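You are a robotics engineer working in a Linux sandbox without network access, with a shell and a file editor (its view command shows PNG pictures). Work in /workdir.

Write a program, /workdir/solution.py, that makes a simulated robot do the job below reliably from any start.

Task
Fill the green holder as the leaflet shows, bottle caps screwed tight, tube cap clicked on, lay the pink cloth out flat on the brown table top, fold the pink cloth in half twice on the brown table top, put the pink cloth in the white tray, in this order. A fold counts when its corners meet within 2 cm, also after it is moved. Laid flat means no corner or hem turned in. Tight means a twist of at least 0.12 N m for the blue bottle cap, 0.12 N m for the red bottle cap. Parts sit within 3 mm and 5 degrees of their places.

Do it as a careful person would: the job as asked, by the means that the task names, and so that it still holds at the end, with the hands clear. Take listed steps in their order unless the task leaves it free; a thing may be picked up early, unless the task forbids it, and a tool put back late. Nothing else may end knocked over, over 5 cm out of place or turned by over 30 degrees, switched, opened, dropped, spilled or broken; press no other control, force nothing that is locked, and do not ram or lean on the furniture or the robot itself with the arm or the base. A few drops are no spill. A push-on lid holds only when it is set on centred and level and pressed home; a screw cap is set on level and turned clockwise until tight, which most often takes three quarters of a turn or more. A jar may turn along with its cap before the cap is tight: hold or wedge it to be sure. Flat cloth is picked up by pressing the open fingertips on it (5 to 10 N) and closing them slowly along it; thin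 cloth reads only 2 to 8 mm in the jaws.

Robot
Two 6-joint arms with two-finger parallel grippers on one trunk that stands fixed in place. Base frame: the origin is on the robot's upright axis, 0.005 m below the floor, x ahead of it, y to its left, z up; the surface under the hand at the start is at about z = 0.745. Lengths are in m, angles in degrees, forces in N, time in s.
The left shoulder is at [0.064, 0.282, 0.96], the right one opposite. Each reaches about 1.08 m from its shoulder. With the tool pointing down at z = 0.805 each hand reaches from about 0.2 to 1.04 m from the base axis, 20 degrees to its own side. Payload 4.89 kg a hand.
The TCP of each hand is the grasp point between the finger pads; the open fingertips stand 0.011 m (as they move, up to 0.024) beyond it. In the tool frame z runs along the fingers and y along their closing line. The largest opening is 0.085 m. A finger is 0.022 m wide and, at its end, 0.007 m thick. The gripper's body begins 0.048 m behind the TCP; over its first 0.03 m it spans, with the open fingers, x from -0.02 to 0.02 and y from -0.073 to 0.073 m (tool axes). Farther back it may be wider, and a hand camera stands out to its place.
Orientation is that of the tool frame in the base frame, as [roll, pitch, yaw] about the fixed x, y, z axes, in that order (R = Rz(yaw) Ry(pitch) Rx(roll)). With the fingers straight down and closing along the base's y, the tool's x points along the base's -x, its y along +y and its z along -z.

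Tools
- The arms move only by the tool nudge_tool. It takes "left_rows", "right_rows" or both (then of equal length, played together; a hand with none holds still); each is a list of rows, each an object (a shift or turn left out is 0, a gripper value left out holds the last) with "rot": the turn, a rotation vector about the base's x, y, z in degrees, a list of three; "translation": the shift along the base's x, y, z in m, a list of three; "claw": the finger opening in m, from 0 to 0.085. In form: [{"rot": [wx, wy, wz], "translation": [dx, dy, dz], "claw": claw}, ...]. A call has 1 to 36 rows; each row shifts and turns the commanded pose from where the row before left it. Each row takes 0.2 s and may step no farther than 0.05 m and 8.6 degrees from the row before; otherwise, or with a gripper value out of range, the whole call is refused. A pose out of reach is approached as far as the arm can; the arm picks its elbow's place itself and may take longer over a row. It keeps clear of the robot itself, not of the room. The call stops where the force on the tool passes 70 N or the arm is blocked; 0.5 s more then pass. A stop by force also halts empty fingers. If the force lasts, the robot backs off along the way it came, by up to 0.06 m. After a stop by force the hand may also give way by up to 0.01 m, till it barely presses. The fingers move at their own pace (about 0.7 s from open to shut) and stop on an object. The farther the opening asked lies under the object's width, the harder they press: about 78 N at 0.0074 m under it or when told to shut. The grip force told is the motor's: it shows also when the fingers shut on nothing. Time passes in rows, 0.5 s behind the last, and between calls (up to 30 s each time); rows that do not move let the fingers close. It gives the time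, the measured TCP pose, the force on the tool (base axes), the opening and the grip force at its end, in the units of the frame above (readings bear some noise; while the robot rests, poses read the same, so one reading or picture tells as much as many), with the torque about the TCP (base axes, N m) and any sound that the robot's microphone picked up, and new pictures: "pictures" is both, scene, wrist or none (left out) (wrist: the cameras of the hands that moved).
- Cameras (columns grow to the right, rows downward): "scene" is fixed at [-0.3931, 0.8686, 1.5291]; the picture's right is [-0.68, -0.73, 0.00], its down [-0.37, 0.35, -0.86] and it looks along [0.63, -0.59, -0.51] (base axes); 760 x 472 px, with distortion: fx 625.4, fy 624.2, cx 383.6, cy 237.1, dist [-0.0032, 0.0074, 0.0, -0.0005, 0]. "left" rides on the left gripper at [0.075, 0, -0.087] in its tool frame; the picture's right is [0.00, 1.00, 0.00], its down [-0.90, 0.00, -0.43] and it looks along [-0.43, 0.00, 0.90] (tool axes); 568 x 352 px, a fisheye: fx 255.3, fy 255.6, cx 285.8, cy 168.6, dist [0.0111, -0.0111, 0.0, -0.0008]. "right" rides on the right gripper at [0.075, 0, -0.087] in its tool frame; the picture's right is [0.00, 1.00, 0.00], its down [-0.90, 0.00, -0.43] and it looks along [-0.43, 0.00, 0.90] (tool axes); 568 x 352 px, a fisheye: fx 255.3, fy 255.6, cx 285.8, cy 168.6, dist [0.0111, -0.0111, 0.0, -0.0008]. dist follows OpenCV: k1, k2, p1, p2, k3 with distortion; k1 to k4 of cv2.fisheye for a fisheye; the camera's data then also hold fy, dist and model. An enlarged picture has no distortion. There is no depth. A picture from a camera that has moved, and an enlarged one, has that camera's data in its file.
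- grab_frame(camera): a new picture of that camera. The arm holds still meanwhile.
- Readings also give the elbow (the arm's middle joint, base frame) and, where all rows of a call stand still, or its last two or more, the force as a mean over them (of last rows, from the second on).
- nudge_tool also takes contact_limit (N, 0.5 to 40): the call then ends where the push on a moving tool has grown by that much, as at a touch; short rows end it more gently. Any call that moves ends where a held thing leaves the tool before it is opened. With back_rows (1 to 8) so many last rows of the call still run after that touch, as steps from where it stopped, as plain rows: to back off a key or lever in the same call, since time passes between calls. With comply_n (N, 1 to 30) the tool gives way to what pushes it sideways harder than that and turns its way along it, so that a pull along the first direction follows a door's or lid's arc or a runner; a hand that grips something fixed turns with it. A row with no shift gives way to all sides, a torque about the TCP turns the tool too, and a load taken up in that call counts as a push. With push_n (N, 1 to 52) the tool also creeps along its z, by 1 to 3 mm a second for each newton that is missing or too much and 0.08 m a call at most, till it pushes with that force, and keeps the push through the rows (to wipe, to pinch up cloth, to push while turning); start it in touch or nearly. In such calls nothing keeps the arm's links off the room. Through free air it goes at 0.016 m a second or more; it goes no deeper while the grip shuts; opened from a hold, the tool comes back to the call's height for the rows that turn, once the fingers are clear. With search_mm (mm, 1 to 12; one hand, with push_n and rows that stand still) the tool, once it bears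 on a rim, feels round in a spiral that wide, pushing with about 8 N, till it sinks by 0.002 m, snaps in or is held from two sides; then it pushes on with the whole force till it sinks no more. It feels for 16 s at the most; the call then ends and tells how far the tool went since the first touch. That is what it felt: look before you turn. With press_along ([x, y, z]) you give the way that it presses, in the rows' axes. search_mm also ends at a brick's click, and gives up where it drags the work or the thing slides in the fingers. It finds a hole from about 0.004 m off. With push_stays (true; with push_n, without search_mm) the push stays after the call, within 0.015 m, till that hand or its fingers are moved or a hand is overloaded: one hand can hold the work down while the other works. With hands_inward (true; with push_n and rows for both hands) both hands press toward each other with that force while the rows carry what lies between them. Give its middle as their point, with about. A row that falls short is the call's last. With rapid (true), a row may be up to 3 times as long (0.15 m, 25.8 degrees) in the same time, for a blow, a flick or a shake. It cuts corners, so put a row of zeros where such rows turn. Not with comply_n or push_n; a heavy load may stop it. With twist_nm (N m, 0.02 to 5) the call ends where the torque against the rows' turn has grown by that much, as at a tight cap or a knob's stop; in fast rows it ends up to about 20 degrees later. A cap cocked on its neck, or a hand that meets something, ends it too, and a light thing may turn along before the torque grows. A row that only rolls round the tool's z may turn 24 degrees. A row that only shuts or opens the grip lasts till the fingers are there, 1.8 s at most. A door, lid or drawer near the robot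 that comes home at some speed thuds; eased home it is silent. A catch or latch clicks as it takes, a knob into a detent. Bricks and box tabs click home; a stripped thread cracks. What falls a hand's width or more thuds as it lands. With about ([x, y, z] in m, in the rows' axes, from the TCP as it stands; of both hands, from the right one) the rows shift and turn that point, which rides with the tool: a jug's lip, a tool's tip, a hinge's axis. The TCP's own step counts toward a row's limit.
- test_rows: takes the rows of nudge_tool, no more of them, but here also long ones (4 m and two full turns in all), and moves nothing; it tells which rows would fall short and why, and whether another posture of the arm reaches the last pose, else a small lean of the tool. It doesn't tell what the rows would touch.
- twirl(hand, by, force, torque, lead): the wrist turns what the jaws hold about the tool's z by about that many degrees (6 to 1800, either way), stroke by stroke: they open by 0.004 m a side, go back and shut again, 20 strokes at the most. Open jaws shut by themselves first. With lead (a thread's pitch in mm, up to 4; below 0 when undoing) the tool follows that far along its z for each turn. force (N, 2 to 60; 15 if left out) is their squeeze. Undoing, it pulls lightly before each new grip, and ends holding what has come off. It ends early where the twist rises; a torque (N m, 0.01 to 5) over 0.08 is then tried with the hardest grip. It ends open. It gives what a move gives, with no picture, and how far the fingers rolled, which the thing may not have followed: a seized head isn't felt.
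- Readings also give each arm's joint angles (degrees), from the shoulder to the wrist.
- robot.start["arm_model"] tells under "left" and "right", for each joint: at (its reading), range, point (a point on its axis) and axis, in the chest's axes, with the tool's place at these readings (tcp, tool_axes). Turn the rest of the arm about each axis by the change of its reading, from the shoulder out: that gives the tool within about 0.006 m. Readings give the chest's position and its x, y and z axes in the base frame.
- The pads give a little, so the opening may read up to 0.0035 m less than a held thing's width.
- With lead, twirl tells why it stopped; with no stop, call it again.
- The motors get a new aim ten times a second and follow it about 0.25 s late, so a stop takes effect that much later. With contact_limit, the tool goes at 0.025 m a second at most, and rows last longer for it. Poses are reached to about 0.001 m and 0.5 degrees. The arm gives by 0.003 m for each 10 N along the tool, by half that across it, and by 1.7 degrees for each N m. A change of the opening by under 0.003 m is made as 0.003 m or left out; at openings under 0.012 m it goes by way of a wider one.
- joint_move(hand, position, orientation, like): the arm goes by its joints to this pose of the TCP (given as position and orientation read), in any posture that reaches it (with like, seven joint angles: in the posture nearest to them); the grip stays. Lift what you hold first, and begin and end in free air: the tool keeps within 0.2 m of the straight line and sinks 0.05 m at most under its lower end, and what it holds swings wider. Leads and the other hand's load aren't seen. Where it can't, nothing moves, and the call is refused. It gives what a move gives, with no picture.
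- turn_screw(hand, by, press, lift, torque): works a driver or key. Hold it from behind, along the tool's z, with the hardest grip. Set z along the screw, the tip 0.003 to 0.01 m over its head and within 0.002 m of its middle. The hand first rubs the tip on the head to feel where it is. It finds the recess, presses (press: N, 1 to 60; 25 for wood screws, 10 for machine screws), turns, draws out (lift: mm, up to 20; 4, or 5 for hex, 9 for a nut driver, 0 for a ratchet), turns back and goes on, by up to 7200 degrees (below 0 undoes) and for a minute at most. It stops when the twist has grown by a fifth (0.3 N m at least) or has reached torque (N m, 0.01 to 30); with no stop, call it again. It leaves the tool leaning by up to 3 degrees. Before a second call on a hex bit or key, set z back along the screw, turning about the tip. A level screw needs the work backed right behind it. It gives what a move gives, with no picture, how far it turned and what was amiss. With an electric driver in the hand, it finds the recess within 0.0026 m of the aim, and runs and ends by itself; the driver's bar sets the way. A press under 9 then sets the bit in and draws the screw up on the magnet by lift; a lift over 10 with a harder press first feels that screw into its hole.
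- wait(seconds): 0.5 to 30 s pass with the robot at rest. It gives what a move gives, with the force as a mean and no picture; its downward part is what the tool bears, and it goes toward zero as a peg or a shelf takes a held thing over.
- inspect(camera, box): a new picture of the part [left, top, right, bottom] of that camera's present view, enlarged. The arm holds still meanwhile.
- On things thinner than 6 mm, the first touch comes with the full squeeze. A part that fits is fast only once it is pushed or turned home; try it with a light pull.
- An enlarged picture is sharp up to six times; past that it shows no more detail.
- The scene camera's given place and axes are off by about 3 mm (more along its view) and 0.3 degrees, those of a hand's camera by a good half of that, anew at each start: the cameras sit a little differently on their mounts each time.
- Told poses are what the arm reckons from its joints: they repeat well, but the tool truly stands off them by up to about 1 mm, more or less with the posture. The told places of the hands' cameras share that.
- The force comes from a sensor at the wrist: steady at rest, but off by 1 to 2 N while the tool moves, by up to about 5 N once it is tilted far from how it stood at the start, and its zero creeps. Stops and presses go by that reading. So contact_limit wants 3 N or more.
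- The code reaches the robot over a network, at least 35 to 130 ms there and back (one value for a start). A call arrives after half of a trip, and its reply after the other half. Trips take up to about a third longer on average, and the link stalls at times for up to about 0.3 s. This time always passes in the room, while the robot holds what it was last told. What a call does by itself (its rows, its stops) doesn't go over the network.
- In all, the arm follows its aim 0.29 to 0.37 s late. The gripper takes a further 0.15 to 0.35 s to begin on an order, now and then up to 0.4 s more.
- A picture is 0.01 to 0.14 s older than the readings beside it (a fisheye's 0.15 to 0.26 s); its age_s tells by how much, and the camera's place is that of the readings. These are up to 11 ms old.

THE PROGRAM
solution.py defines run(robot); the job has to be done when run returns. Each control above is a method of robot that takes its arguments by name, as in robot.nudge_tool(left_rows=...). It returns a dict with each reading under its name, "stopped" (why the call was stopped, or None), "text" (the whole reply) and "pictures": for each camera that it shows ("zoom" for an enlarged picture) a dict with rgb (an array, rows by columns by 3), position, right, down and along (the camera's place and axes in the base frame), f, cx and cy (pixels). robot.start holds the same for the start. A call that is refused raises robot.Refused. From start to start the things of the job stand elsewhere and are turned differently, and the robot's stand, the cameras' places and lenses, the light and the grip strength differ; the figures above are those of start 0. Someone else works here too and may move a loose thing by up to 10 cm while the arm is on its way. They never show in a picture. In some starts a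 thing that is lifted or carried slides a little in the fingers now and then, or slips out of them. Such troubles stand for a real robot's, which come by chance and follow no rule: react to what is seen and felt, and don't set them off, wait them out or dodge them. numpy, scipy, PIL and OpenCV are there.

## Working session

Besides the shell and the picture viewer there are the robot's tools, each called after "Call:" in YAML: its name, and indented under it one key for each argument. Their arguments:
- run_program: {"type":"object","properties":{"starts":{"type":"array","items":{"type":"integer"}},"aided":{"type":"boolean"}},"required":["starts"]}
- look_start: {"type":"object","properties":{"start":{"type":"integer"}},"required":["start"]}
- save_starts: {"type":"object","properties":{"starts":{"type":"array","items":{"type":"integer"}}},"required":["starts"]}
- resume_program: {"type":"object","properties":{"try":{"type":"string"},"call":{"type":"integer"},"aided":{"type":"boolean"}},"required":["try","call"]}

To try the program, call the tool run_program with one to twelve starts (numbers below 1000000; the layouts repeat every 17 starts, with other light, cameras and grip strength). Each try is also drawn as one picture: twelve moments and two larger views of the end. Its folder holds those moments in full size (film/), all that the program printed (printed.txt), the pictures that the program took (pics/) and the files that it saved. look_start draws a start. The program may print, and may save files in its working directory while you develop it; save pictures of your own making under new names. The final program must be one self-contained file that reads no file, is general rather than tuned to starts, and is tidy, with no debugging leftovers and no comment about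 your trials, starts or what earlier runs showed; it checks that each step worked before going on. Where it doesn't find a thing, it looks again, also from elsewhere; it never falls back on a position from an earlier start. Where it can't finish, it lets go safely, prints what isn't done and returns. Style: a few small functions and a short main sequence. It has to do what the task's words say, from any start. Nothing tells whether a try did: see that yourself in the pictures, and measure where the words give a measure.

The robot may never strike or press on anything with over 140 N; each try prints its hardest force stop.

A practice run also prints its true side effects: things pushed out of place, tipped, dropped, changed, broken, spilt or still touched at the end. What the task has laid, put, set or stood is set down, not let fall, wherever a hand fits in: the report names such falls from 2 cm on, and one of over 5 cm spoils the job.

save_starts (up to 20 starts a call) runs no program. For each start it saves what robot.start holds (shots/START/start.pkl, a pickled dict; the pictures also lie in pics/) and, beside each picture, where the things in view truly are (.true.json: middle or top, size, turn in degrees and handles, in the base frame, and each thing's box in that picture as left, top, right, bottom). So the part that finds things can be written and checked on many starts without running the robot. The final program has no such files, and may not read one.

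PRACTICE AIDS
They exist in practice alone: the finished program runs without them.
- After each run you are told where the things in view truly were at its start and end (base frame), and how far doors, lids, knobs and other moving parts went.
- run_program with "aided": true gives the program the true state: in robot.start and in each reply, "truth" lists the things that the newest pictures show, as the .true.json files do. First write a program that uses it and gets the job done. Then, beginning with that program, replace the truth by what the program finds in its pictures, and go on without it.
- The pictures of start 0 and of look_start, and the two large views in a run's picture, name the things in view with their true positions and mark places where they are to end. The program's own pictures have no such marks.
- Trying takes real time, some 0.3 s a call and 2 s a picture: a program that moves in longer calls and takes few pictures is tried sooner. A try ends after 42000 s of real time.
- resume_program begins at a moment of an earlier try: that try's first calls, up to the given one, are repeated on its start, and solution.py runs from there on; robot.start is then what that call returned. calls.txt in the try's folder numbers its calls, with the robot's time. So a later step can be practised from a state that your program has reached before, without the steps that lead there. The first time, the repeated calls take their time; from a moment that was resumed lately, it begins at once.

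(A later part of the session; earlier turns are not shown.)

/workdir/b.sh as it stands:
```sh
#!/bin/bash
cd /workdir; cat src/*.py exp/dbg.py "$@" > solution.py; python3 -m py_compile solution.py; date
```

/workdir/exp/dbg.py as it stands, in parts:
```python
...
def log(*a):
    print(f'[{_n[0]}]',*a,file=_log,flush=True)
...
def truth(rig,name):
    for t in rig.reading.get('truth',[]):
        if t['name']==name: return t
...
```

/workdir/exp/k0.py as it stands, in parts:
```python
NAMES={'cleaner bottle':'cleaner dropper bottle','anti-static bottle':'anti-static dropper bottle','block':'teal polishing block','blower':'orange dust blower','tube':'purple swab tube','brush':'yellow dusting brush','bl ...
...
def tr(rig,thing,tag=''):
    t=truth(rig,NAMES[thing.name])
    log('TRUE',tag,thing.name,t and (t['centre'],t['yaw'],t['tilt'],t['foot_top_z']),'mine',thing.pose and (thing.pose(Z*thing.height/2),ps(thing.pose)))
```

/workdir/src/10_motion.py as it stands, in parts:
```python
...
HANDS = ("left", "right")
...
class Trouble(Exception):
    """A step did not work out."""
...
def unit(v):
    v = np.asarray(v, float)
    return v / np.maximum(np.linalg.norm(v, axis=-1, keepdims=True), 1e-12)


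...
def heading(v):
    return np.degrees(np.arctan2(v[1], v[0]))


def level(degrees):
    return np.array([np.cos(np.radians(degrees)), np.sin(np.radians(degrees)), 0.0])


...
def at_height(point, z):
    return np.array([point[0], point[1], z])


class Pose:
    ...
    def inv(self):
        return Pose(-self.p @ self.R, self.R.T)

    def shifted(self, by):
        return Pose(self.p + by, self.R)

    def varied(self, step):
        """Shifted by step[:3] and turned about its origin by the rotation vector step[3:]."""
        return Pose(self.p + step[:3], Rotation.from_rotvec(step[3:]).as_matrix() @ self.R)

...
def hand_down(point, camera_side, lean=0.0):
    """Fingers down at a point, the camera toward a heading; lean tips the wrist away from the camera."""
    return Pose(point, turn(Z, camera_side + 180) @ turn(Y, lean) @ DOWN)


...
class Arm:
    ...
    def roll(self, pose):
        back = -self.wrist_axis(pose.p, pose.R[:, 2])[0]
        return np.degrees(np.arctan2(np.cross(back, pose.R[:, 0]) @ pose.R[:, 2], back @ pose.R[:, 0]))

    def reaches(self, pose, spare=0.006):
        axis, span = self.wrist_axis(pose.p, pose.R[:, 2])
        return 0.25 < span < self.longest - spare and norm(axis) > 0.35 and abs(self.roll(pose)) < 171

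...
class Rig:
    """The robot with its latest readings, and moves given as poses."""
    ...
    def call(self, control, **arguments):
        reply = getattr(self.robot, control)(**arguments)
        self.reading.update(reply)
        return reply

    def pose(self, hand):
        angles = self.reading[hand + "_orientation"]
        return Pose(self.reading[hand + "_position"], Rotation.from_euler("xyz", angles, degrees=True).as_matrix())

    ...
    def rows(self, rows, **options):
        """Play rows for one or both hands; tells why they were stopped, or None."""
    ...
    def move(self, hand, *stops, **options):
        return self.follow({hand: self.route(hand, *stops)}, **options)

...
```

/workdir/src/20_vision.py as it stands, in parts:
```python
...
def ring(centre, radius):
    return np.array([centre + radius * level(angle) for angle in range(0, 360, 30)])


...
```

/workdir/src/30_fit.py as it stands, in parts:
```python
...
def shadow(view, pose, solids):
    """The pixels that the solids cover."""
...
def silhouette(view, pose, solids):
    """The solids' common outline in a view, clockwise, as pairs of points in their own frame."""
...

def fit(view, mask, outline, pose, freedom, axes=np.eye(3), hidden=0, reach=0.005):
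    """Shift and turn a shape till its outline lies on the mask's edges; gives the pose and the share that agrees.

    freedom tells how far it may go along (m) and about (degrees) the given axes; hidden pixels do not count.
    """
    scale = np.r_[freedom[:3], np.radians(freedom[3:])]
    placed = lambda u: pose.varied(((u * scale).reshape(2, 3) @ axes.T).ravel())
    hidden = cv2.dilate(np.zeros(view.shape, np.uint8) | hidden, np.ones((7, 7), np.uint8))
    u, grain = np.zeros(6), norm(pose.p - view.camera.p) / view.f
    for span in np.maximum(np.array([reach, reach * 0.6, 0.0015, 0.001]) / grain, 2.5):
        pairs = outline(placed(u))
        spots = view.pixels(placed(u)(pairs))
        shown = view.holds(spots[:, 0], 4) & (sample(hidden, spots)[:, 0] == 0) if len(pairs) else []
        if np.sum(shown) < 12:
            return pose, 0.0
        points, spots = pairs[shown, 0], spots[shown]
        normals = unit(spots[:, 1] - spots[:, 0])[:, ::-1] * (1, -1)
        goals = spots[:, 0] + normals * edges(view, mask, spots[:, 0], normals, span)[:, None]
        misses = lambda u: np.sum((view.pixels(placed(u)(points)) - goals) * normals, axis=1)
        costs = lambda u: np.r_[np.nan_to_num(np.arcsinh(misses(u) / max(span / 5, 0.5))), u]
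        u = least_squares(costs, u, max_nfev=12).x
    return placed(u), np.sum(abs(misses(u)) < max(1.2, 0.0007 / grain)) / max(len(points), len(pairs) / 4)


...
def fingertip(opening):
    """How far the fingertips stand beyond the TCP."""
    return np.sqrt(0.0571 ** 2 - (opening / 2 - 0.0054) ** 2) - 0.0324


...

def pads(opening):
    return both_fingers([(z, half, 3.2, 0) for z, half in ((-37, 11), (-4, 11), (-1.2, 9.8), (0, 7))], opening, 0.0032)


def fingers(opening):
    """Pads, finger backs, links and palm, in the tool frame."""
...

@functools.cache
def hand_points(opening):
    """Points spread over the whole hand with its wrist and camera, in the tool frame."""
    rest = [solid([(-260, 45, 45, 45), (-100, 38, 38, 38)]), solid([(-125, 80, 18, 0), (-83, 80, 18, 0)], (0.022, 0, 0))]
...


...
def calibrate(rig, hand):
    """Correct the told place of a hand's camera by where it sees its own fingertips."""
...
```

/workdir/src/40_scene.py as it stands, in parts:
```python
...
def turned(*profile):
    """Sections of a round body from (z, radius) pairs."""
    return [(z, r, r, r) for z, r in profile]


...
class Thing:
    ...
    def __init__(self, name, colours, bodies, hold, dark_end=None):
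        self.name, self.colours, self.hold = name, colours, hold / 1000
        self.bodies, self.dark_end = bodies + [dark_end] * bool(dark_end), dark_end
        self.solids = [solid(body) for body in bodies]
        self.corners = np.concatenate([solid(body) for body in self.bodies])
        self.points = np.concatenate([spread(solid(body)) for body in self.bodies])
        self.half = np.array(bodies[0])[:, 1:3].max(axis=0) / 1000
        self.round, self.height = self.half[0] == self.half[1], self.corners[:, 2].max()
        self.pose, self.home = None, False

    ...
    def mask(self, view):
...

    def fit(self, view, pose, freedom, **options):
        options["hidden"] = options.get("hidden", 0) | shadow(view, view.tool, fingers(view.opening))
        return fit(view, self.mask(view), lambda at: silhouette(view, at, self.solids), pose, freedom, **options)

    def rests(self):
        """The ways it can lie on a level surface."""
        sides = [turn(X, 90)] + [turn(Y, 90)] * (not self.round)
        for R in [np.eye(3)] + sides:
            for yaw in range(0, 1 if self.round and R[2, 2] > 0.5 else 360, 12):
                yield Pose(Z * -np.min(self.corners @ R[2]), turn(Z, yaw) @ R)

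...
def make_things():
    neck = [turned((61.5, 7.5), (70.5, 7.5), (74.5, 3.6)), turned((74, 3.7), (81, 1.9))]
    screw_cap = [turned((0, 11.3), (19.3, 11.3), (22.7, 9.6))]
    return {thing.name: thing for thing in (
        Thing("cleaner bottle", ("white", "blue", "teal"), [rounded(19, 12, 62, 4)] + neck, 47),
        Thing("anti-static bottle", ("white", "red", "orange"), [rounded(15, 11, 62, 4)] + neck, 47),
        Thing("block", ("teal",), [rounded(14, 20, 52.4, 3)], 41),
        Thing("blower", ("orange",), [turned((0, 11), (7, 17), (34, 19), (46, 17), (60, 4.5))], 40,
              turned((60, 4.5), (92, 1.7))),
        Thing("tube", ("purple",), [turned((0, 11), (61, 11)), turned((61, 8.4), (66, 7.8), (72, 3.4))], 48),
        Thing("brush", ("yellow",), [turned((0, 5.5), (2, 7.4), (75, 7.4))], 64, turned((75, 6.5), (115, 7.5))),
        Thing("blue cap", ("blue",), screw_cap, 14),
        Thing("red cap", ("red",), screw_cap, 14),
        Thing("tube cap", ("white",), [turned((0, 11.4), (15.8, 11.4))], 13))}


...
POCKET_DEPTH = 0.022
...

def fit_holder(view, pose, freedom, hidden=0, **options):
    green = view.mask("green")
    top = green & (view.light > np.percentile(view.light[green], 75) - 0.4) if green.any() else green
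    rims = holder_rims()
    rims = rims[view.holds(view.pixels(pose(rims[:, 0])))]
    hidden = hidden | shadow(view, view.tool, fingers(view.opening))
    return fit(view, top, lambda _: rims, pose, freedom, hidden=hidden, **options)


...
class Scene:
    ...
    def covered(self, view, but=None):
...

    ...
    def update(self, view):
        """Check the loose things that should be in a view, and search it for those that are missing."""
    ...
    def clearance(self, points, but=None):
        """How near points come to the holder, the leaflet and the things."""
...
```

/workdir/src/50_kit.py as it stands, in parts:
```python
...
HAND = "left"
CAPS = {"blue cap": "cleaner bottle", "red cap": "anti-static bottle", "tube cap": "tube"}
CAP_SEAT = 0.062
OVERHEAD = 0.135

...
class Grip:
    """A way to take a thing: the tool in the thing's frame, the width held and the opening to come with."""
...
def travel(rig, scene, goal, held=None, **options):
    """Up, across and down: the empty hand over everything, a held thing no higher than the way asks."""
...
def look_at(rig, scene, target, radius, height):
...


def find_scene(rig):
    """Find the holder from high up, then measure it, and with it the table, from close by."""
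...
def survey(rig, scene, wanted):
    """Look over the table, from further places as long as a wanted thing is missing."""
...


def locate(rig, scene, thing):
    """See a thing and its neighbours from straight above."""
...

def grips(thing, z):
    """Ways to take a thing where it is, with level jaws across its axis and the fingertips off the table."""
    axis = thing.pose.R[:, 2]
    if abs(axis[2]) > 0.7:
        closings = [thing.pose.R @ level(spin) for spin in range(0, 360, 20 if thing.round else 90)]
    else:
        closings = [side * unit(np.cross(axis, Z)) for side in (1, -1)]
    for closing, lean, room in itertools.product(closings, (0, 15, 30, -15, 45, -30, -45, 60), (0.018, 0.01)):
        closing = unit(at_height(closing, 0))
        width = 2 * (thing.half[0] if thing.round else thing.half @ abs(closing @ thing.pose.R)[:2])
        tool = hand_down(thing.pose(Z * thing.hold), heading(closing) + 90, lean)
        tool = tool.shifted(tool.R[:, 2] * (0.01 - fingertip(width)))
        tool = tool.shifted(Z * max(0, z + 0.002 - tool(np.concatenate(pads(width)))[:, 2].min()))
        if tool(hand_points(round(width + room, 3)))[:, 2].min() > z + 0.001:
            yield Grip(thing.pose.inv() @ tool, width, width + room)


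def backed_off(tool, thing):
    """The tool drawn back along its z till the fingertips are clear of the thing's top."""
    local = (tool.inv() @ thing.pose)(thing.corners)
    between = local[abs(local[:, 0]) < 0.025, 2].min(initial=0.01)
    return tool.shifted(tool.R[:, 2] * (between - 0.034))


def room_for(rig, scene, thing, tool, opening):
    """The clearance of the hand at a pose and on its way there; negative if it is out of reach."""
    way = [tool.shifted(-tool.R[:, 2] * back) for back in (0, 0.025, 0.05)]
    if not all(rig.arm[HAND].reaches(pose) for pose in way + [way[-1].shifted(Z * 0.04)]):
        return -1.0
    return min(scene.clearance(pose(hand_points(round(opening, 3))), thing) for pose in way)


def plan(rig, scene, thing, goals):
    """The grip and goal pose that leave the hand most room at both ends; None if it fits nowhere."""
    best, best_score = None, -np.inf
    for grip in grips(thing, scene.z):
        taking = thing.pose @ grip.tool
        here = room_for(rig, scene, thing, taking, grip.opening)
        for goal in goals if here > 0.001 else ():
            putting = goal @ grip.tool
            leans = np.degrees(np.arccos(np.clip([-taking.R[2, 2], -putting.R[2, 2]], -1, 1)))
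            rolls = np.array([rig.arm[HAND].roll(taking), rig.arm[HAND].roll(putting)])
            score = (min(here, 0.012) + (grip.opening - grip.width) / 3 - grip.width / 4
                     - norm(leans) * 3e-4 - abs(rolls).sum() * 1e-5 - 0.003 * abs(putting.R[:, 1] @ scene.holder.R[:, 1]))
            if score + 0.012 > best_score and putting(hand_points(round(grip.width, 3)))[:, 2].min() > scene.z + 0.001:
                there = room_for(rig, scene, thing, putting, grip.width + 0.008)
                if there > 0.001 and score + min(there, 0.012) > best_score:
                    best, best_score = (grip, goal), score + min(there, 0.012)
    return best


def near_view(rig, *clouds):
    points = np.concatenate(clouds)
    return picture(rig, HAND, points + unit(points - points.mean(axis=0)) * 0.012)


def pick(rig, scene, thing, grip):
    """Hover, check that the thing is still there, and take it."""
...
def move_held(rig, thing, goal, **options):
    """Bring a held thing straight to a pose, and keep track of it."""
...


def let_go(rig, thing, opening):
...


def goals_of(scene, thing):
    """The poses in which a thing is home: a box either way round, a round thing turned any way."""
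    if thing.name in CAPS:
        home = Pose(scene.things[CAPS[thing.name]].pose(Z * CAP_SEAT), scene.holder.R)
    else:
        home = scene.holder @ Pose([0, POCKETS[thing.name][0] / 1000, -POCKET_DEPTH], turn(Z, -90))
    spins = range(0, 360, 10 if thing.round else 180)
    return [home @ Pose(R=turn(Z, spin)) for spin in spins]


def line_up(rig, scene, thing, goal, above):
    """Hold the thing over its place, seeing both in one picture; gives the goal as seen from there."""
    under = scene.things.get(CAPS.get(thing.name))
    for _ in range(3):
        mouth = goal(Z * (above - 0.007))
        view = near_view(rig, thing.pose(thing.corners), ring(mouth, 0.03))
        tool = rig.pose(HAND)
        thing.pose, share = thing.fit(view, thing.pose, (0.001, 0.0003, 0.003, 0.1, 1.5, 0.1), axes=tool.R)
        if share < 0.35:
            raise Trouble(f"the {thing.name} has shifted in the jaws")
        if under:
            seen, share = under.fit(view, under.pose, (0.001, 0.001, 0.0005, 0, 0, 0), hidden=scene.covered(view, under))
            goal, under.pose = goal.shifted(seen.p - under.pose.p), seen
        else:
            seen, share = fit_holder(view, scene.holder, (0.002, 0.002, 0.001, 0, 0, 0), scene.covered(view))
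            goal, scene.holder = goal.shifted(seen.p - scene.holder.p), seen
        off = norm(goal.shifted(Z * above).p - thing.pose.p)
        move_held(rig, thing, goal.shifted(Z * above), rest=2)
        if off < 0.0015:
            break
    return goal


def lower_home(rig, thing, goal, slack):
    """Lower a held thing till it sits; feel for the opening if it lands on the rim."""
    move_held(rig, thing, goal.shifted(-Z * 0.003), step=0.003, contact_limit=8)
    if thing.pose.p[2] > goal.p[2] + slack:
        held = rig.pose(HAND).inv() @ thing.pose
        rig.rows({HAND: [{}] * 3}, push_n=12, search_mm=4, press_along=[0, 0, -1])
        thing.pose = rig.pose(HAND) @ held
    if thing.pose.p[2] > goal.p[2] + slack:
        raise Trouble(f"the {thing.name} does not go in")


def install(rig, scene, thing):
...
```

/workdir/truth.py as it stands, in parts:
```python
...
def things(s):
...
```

View /workdir/v/a.png

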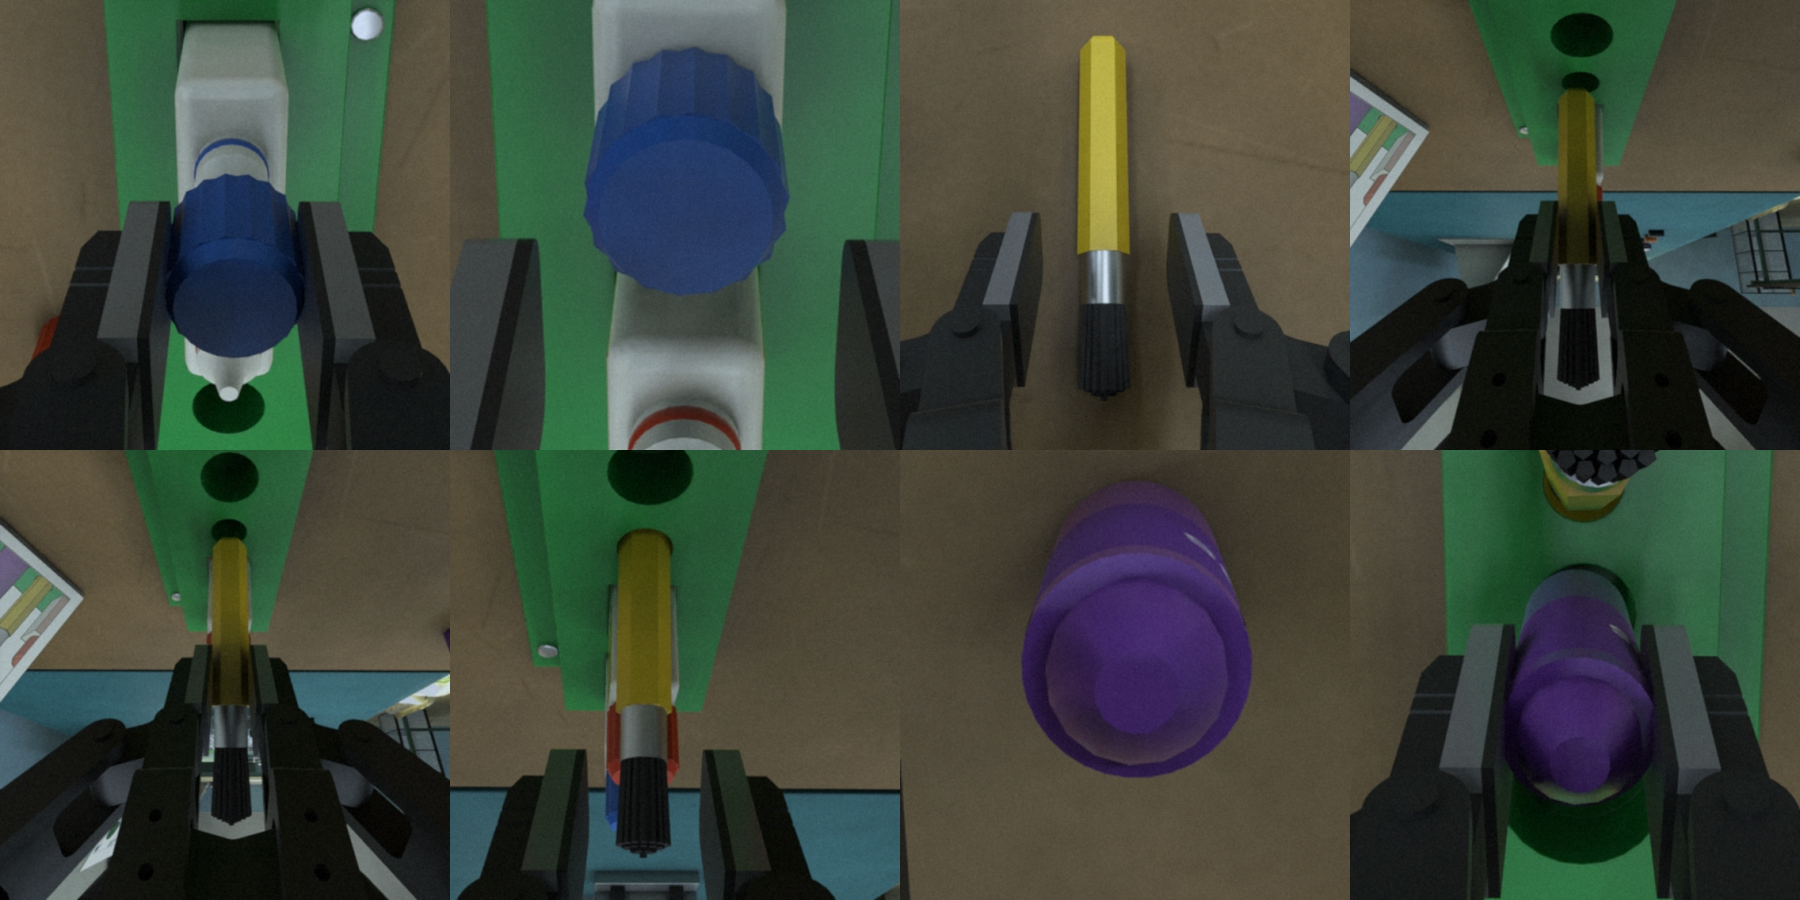

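```bash
cd /workdir
python3 - <<'E'
p='/workdir/src/40_scene.py'; s=open(p).read()
s=s.replace("self.round, self.height = self.half[0] == self.half[1], self.corners[:, 2].max()","self.round, self.height = np.ptp(self.half) < 0.002, self.corners[:, 2].max()")
s=s.replace('[turned((0, 5.5), (2, 7.4), (75, 7.4))], 64','[[(0, 6.2, 5.4, 4), (2, 8, 7, 5.5), (75, 8, 7, 5.5)]], 64')
old=s[s.index('    def fit(self'):s.index('    def rests')]
new='''    def fit(self, view, pose, freedom, sunk=-1.0):
        """Fit its outline, leaving out what is behind the fingers or sunk in a pocket."""
        def outline(at):
            pairs = silhouette(view, at, self.solids)
            return pairs[pairs[:, 0, 2] > sunk]
        return fit(view, self.mask(view), outline, pose, freedom, shadow(view, view.tool, fingers(view.opening)))

'''
s=s.replace(old,new)
s=s.replace("def fit_holder(view, pose, freedom, hidden=0, **options):","def fit_holder(view, pose, freedom, hidden=0, reach=0.005):").replace("hidden=hidden, **options)","hidden, reach)")
open(p,'w').write(s)
p='/workdir/src/30_fit.py'; s=open(p).read()
s=s.replace("def fit(view, mask, outline, pose, freedom, axes=np.eye(3), hidden=0, reach=0.005):","def fit(view, mask, outline, pose, freedom, hidden=0, reach=0.005):")
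s=s.replace("along (m) and about (degrees) the given axes;","along (m) and about (degrees) x, y and z;")
s=s.replace("pose.varied(((u * scale).reshape(2, 3) @ axes.T).ravel())","pose.varied(u * scale)")
open(p,'w').write(s)
p='/workdir/src/50_kit.py'; s=open(p).read()
s=s.replace("range(0, 360, 20 if thing.round else 90)","range(0, 360, 15 if thing.round else 90)").replace("range(0, 360, 10 if thing.round else 180)","range(0, 360, 15 if thing.round else 180)")
s=s.replace("CAP_SEAT = 0.062","CAP_SEAT = 0.062\nTIGHT = 0.2")
old=s[s.index('def plan('):s.index('def near_view')]
new='''def plan(rig, scene, thing, goals):
    """The grip and goal pose that leave the hand most room and least lean; None if it fits nowhere."""
    rated = {}

    def rate(tool, opening):
        key = (*tool.p.round(3), *tool.R.round(2).ravel(), round(opening, 3))
        if key not in rated:
            room = room_for(rig, scene, thing, tool, opening)
            lean = np.degrees(np.arccos(min(-tool.R[2, 2], 1)))
            rated[key] = (min(room, 0.008) - lean * 1e-4 - lean ** 2 * 4e-6 - abs(rig.arm[HAND].roll(tool)) * 1e-5
                          if room > 0.001 else -np.inf)
        return rated[key]

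    options = [(rate(thing.pose @ grip.tool, grip.opening) + (grip.opening - 1.6 * grip.width) / 3, grip)
               for grip in grips(thing)]
    best, chosen = -np.inf, None
    for taking, grip in sorted(options, key=lambda option: -option[0]):
        for goal in goals if taking + 0.008 > best else ():
            score = taking + rate(goal @ grip.tool, grip.width + 0.008)
            if score > best:
                best, chosen = score, (grip, goal)
    return chosen


'''
s=s.replace(old,new)
old=s[s.index('def grips('):s.index('def backed_off')]
new='''def grips(thing):
    """Ways to take a thing where it is, with level jaws across its axis and the fingertips off its support."""
    axis, support = thing.pose.R[:, 2], thing.pose(thing.corners)[:, 2].min()
    if abs(axis[2]) > 0.7:
        closings = [thing.pose.R @ level(spin) for spin in range(0, 360, 15 if thing.round else 90)]
    else:
        closings = [side * np.cross(axis, Z) for side in (1, -1)]
    for closing, lean in itertools.product(closings, (0, 15, -15, 30, -30, 45, -45, 60)):
        closing = unit(at_height(closing, 0))
        width = 2 * (thing.half[0] if thing.round else thing.half @ abs(closing @ thing.pose.R)[:2])
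        tool = hand_down(thing.pose(Z * thing.hold), heading(closing) + 90, lean)
        tool = tool.shifted(tool.R[:, 2] * (0.01 - fingertip(width)))
        tool = tool.shifted(Z * max(0, support + 0.002 - tool(np.concatenate(pads(round(width, 3))))[:, 2].min()))
        for room in (0.018, 0.01):
            yield Grip(thing.pose.inv() @ tool, width, width + room)


'''
s=s.replace(old,new)
s=s.replace('''    if not all(rig.arm[HAND].reaches(pose) for pose in way + [way[-1].shifted(Z * 0.04)]):
        return -1.0
    return min(scene.clearance(pose(hand_points(round(opening, 3))), thing) for pose in way)''','''    points = hand_points(round(opening, 3))
    if tool(points)[:, 2].min() < scene.z + 0.001 or not all(map(rig.arm[HAND].reaches, way + [way[-1].shifted(Z * 0.04)])):
        return -1.0
    return min(scene.clearance(pose(points), thing) for pose in way)''')
old=s[s.index('def line_up'):]
new='''def line_up(rig, scene, thing, goal, above):
    """Hold the thing over its place, going by the holder as the hand sees it from there."""
    view = near_view(rig, thing.pose(thing.corners), ring(at_height(goal.p, scene.holder.p[2]), 0.05))
    seen, share = fit_holder(view, scene.holder, (0.002, 0.002, 0.0005, 0, 0, 0), scene.covered(view))
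    goal = goal.shifted((seen.p - scene.holder.p) * (share > 0.4))
    move_held(rig, thing, goal.shifted(Z * above))
    return goal


def lower_home(rig, thing, goal, slack):
    """Lower a held thing till it sits; feel for the opening if it lands on the rim."""
    move_held(rig, thing, goal.shifted(-Z * 0.003), step=0.003, contact_limit=8)
    if thing.pose.p[2] > goal.p[2] + slack:
        held = rig.pose(HAND).inv() @ thing.pose
        rig.rows({HAND: [{}] * 3}, push_n=12, search_mm=4, press_along=[0, 0, -1])
        thing.pose = rig.pose(HAND) @ held
    if thing.pose.p[2] > goal.p[2] + slack:
        raise Trouble(f"the {thing.name} does not go in")


def install(rig, scene, thing):
    """Take a thing from the table and set it in its pocket or on its neck."""
    locate(rig, scene, thing)
    chosen = plan(rig, scene, thing, goals_of(scene, thing))
    if not chosen:
        raise Trouble(f"the hand has no room to take the {thing.name}")
    grip, goal = chosen
    above = 0.007 + (scene.things[CAPS[thing.name]].height - CAP_SEAT if thing.name in CAPS else POCKET_DEPTH)
    pick(rig, scene, thing, grip)
    travel(rig, scene, goal.shifted(Z * above) @ thing.pose.inv() @ rig.pose(HAND), thing)
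    goal = line_up(rig, scene, thing, goal, above)
    lower_home(rig, thing, goal, 0.008)
    return grip, goal
'''
s=s.replace(old,new)
open(p,'w').write(s)
p='/workdir/src/30_fit.py'; s=open(p).read()
s=s.replace("def pads(opening):","@functools.cache\ndef pads(opening):"); open(p,'w').write(s)
E
cat >> exp/k0.py <<'E'
_lu=line_up
def line_up(rig,scene,thing,goal,above):
    r=_lu(rig,scene,thing,goal,above); rig.call('grab_frame',camera='left'); t=truth(rig,NAMES[thing.name])
    if t: log('INHAND',thing.name,'true-mine',np.round((t['centre']-thing.pose(Z*thing.height/2))*1000,1),'tilt',t['tilt'],'yaw',t['yaw'],'w',rig.width('left'))
    return r
_seen=set()
_c2=Rig.call
def _keys(self,control,**kw):
    r=_c2(self,control,**kw); new=set(r)-_seen
    if _seen and new: log('NEWKEYS',{k:r[k] for k in new if k not in('pictures','truth')})
    _seen.update(r); return r
Rig.call=_keys
E
cat > exp/e7.py <<'E'
def run(robot):
    rig=Rig(robot)
    for h in HANDS: log(calibrate(rig,h),rig.mount[h].p)
    rig.move('right',hand_down([0.45,-0.45,1.05],180))
    scene=find_scene(rig); log('z',scene.z)
    survey(rig,scene,list(scene.things.values()))
    log('missing',[n for n,th in scene.things.items() if not th.pose])
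    for n in ('cleaner bottle','anti-static bottle','blue cap','red cap','brush','tube','tube cap','blower','block'):
        th=scene.things[n]
        grip,goal=install(rig,scene,th); log('SEAT',n,(th.pose.p-goal.p)*1000)
        if n in('blue cap','red cap'):
            r=rig.call('twirl',hand='left',by=1300,force=15,torque=0.2,lead=3.0); log('TWIRL',r['stopped'],r.get('fingers rolled'))
        if n=='tube cap':
            r=rig.call('nudge_tool',left_rows=[{}]*8,push_n=25,press_along=[0,0,-1])
            rig.call('grab_frame',camera='left'); tr(rig,th,'p25')
            r=rig.call('nudge_tool',left_rows=[{}]*8,push_n=50,press_along=[0,0,-1])
        let_go(rig,th,grip.width+0.008); th.home=True; th.pose=goal
        rig.call('wait',seconds=.5); near_view(rig,th.pose(th.corners)); rig.call('grab_frame',camera='left'); tr(rig,th,'home')
    look_at(rig,scene,scene.holder.p,.15,.26)
E
./b.sh exp/k0.py exp/e7.py
```

```text
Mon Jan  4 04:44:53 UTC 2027
```

Call:
run_program:
  starts: [0,16,7,22]
  aided: true

```text
start 0: the program crashed; ended at 353 s after 162 calls; force stops 0; side effects: wk blower is still touched; picture: runs/014_start0/film.png
truly, at the start (base frame, m): cleaner dropper bottle middle [0.561, 0.352, 0.786], turned 115.0 degrees; anti-static dropper bottle middle [0.578, 0.288, 0.786], turned 144.0 degrees; yellow dusting brush middle [0.502, 0.246, 0.752], turned 94.0 degrees; purple swab tube middle [0.445, 0.389, 0.781], turned -179.0 degrees; orange dust blower middle [0.478, 0.055, 0.791], turned 39.0 degrees; teal polishing block middle [0.612, 0.113, 0.771], turned -70.0 degrees; blue bottle cap middle [0.64, 0.057, 0.757], turned 42.0 degrees; red bottle cap middle [0.622, 0.224, 0.757], turned -147.0 degrees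; white tube cap middle [0.551, 0.164, 0.753], turned -112.0 degrees; pink cloth middle [0.674, -0.115, 0.762], its own corners [[0.675, -0.05, 0.746], [0.745, -0.127, 0.746], [0.755, -0.22, 0.746], [0.593, -0.125, 0.746]], 31% lying open; brown table top top [0.764, -0.073, 0.745], turned -85.0 degrees; tray top [0.644, -0.415, 0.749], turned -85.0 degrees; white tray middle [0.644, -0.415, 0.755], turned -85.0 degrees; wiping kit leaflet middle [0.933, 0.184, 0.878], turned -72.0 degrees
truly, at the end (base frame, m): cleaner dropper bottle middle [0.668, 0.333, 0.79], turned 94.0 degrees; anti-static dropper bottle middle [0.672, 0.287, 0.79], turned 94.0 degrees; yellow dusting brush middle [0.674, 0.253, 0.807], turned 65.0 degrees; purple swab tube middle [0.678, 0.223, 0.785], turned 95.0 degrees; orange dust blower middle [0.479, 0.055, 0.791], turned 39.0 degrees; teal polishing block middle [0.612, 0.113, 0.771], turned -70.0 degrees; blue bottle cap middle [0.668, 0.333, 0.823], turned -17.0 degrees; red bottle cap middle [0.672, 0.287, 0.823], turned 133.0 degrees; white tube cap middle [0.678, 0.223, 0.82], turned -175.0 degrees; pink cloth middle [0.674, -0.115, 0.762], its own corners [[0.675, -0.05, 0.746], [0.745, -0.127, 0.746], [0.755, -0.22, 0.746], [0.593, -0.125, 0.746]], 31% lying open; brown table top top [0.764, -0.073, 0.745], turned -85.0 degrees; tray top [0.644, -0.415, 0.749], turned -85.0 degrees; white tray middle [0.644, -0.415, 0.755], turned -85.0 degrees
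Traceback (most recent call last):
  File "solution.py", line 1006, in run
    grip,goal=install(rig,scene,th); log('SEAT',n,(th.pose.p-goal.p)*1000)
              ~~~~~~~^^^^^^^^^^^^^^
  File "solution.py", line 844, in install
    pick(rig, scene, thing, grip)
    ~~~~^^^^^^^^^^^^^^^^^^^^^^^^^
  File "solution.py", line 784, in pick
    raise Trouble(f"the {thing.name} is not in the jaws")
<run_path>.Trouble: the blower is not in the jaws

start 16: the program crashed; ended at 344 s after 170 calls; force stops 0; side effects: wk blower is still touched; picture: runs/014_start16/film.png
truly, at the start (base frame, m): cleaner dropper bottle middle [0.761, 0.275, 0.79], turned -137.0 degrees; anti-static dropper bottle middle [0.808, 0.044, 0.79], turned -107.0 degrees; yellow dusting brush middle [0.712, 0.451, 0.756], turned 66.0 degrees; purple swab tube middle [0.656, 0.341, 0.785], turned 130.0 degrees; orange dust blower middle [0.789, 0.5, 0.795], turned -82.0 degrees; teal polishing block middle [0.72, 0.061, 0.775], turned -55.0 degrees; blue bottle cap middle [0.621, 0.415, 0.761], turned 4.0 degrees; red bottle cap middle [0.658, 0.096, 0.761], turned -96.0 degrees; white tube cap middle [0.721, 0.144, 0.757], turned 35.0 degrees; pink cloth middle [0.875, -0.044, 0.767], its own corners [[0.882, 0.018, 0.75], [0.942, -0.072, 0.751], [0.945, -0.146, 0.75], [0.815, -0.04, 0.75]], 29% lying open; brown table top top [0.915, -0.018, 0.75], turned -88.0 degrees; tray top [0.778, -0.353, 0.753], turned -88.0 degrees; white tray middle [0.778, -0.353, 0.759], turned -88.0 degrees
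truly, at the end (base frame, m): cleaner dropper bottle middle [0.84, 0.392, 0.794], turned -89.0 degrees; anti-static dropper bottle middle [0.842, 0.347, 0.794], turned 93.0 degrees; yellow dusting brush middle [0.843, 0.312, 0.811], turned 47.0 degrees; purple swab tube middle [0.845, 0.282, 0.79], turned 46.0 degrees; orange dust blower middle [0.789, 0.499, 0.796], turned -82.0 degrees; teal polishing block middle [0.72, 0.061, 0.775], turned -55.0 degrees; blue bottle cap middle [0.84, 0.392, 0.827], turned 78.0 degrees; red bottle cap middle [0.842, 0.347, 0.827], turned 11.0 degrees; white tube cap middle [0.845, 0.282, 0.824], turned 136.0 degrees; pink cloth middle [0.875, -0.044, 0.767], its own corners [[0.882, 0.018, 0.75], [0.942, -0.072, 0.751], [0.945, -0.146, 0.75], [0.815, -0.04, 0.75]], 29% lying open; tray top [0.778, -0.353, 0.753], turned -88.0 degrees; black cable clamp middle [0.662, 0.853, 0.756], turned -88.0 degrees
Traceback (most recent call last):
  File "solution.py", line 1006, in run
    grip,goal=install(rig,scene,th); log('SEAT',n,(th.pose.p-goal.p)*1000)
              ~~~~~~~^^^^^^^^^^^^^^
  File "solution.py", line 844, in install
    pick(rig, scene, thing, grip)
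    ~~~~^^^^^^^^^^^^^^^^^^^^^^^^^
  File "solution.py", line 784, in pick
    raise Trouble(f"the {thing.name} is not in the jaws")
<run_path>.Trouble: the blower is not in the jaws

start 7: the program crashed; ended at 365 s after 149 calls; force stops 0; side effects: none; picture: runs/014_start7/film.png
truly, at the start (base frame, m): cleaner dropper bottle middle [0.802, 0.005, 0.777], turned 20.0 degrees; anti-static dropper bottle middle [0.735, 0.086, 0.777], turned -100.0 degrees; yellow dusting brush middle [0.544, 0.223, 0.744], turned 90.0 degrees; purple swab tube middle [0.691, 0.259, 0.773], turned 140.0 degrees; orange dust blower middle [0.704, 0.453, 0.783], turned 63.0 degrees; teal polishing block middle [0.553, 0.08, 0.763], turned 152.0 degrees; blue bottle cap middle [0.569, 0.339, 0.748], turned 88.0 degrees; red bottle cap middle [0.616, 0.304, 0.748], turned 95.0 degrees; white tube cap middle [0.708, 0.137, 0.745], turned 24.0 degrees; pink cloth middle [0.729, -0.089, 0.755], its own corners [[0.739, -0.032, 0.738], [0.792, -0.121, 0.742], [0.794, -0.203, 0.738], [0.667, -0.07, 0.738]], 30% lying open; brown table top top [0.824, -0.085, 0.737], turned -89.0 degrees; tray top [0.678, -0.416, 0.741], turned -89.0 degrees; white tray middle [0.678, -0.416, 0.747], turned -89.0 degrees
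truly, at the end (base frame, m): cleaner dropper bottle middle [0.76, 0.328, 0.781], turned 89.0 degrees; anti-static dropper bottle middle [0.76, 0.282, 0.781], turned -90.0 degrees; yellow dusting brush middle [0.761, 0.248, 0.799], turned 46.0 degrees; purple swab tube middle [0.76, 0.218, 0.777], turned -124.0 degrees; orange dust blower middle [0.704, 0.453, 0.783], turned 63.0 degrees; teal polishing block middle [0.553, 0.08, 0.763], turned 152.0 degrees; blue bottle cap middle [0.76, 0.328, 0.815], turned 168.0 degrees; red bottle cap middle [0.76, 0.282, 0.815], turned 13.0 degrees; white tube cap middle [0.666, 0.201, 0.745], turned 22.0 degrees; pink cloth middle [0.729, -0.089, 0.755], its own corners [[0.739, -0.032, 0.738], [0.792, -0.121, 0.742], [0.794, -0.203, 0.738], [0.667, -0.07, 0.738]], 30% lying open; tray top [0.678, -0.416, 0.741], turned -89.0 degrees; wiping kit leaflet middle [1.048, 0.05, 0.87], turned -92.0 degrees; white tray middle [0.678, -0.416, 0.747], turned -89.0 degrees
Traceback (most recent call last):
  File "solution.py", line 1006, in run
    grip,goal=install(rig,scene,th); log('SEAT',n,(th.pose.p-goal.p)*1000)
              ~~~~~~~^^^^^^^^^^^^^^
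  File "solution.py", line 844, in install
    pick(rig, scene, thing, grip)
    ~~~~^^^^^^^^^^^^^^^^^^^^^^^^^
  File "solution.py", line 776, in pick
    raise Trouble(f"the {thing.name} is no longer where it was")
<run_path>.Trouble: the tube cap is no longer where it was

start 22: the program crashed; ended at 389 s after 185 calls; force stops 0; side effects: none; picture: runs/014_start22/film.png
truly, at the start (base frame, m): cleaner dropper bottle middle [0.627, 0.224, 0.79], turned -103.0 degrees; anti-static dropper bottle middle [0.814, 0.061, 0.79], turned 144.0 degrees; yellow dusting brush middle [0.683, 0.193, 0.756], turned 83.0 degrees; purple swab tube middle [0.636, 0.083, 0.785], turned -5.0 degrees; orange dust blower middle [0.741, 0.437, 0.795], turned -173.0 degrees; teal polishing block middle [0.536, 0.228, 0.775], turned 164.0 degrees; blue bottle cap middle [0.587, 0.334, 0.761], turned 125.0 degrees; red bottle cap middle [0.704, 0.309, 0.761], turned 167.0 degrees; white tube cap middle [0.5, 0.098, 0.757], turned -20.0 degrees; pink cloth middle [0.777, -0.052, 0.767], its own corners [[0.792, 0.008, 0.75], [0.838, -0.08, 0.757], [0.817, -0.175, 0.75], [0.727, -0.027, 0.766]], 28% lying open; brown table top top [0.827, -0.087, 0.75], turned -93.0 degrees; tray top [0.662, -0.41, 0.753], turned -93.0 degrees; white tray middle [0.662, -0.41, 0.759], turned -93.0 degrees; wiping kit leaflet middle [0.973, 0.076, 0.882], turned -86.0 degrees
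truly, at the end (base frame, m): cleaner dropper bottle middle [0.786, 0.328, 0.794], turned -93.0 degrees; anti-static dropper bottle middle [0.784, 0.282, 0.794], turned -94.0 degrees; yellow dusting brush middle [0.781, 0.248, 0.811], turned 58.0 degrees; purple swab tube middle [0.782, 0.219, 0.79], turned -58.0 degrees; orange dust blower middle [0.741, 0.437, 0.795], turned -173.0 degrees; teal polishing block middle [0.536, 0.228, 0.775], turned 164.0 degrees; blue bottle cap middle [0.786, 0.328, 0.827], turned -158.0 degrees; red bottle cap middle [0.784, 0.282, 0.827], turned -112.0 degrees; white tube cap middle [0.5, 0.098, 0.757], turned -20.0 degrees; pink cloth middle [0.777, -0.052, 0.767], its own corners [[0.792, 0.008, 0.75], [0.838, -0.08, 0.757], [0.817, -0.175, 0.75], [0.727, -0.027, 0.766]], 28% lying open; brown table top top [0.827, -0.087, 0.75], turned -93.0 degrees; tray top [0.662, -0.41, 0.753], turned -93.0 degrees; wiping kit leaflet middle [0.973, 0.076, 0.882], turned -86.0 degrees; white tray middle [0.662, -0.41, 0.759], turned -93.0 degrees
Traceback (most recent call last):
  File "solution.py", line 1006, in run
    grip,goal=install(rig,scene,th); log('SEAT',n,(th.pose.p-goal.p)*1000)
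              ~~~~~~~^^^^^^^^^^^^^^
  File "solution.py", line 838, in install
    locate(rig, scene, thing)
    ~~~~~~^^^^^^^^^^^^^^^^^^^
  File "solution.py", line 706, in locate
    raise Trouble(f"the {thing.name} was not found")
<run_path>.Trouble: the tube cap was not found
```

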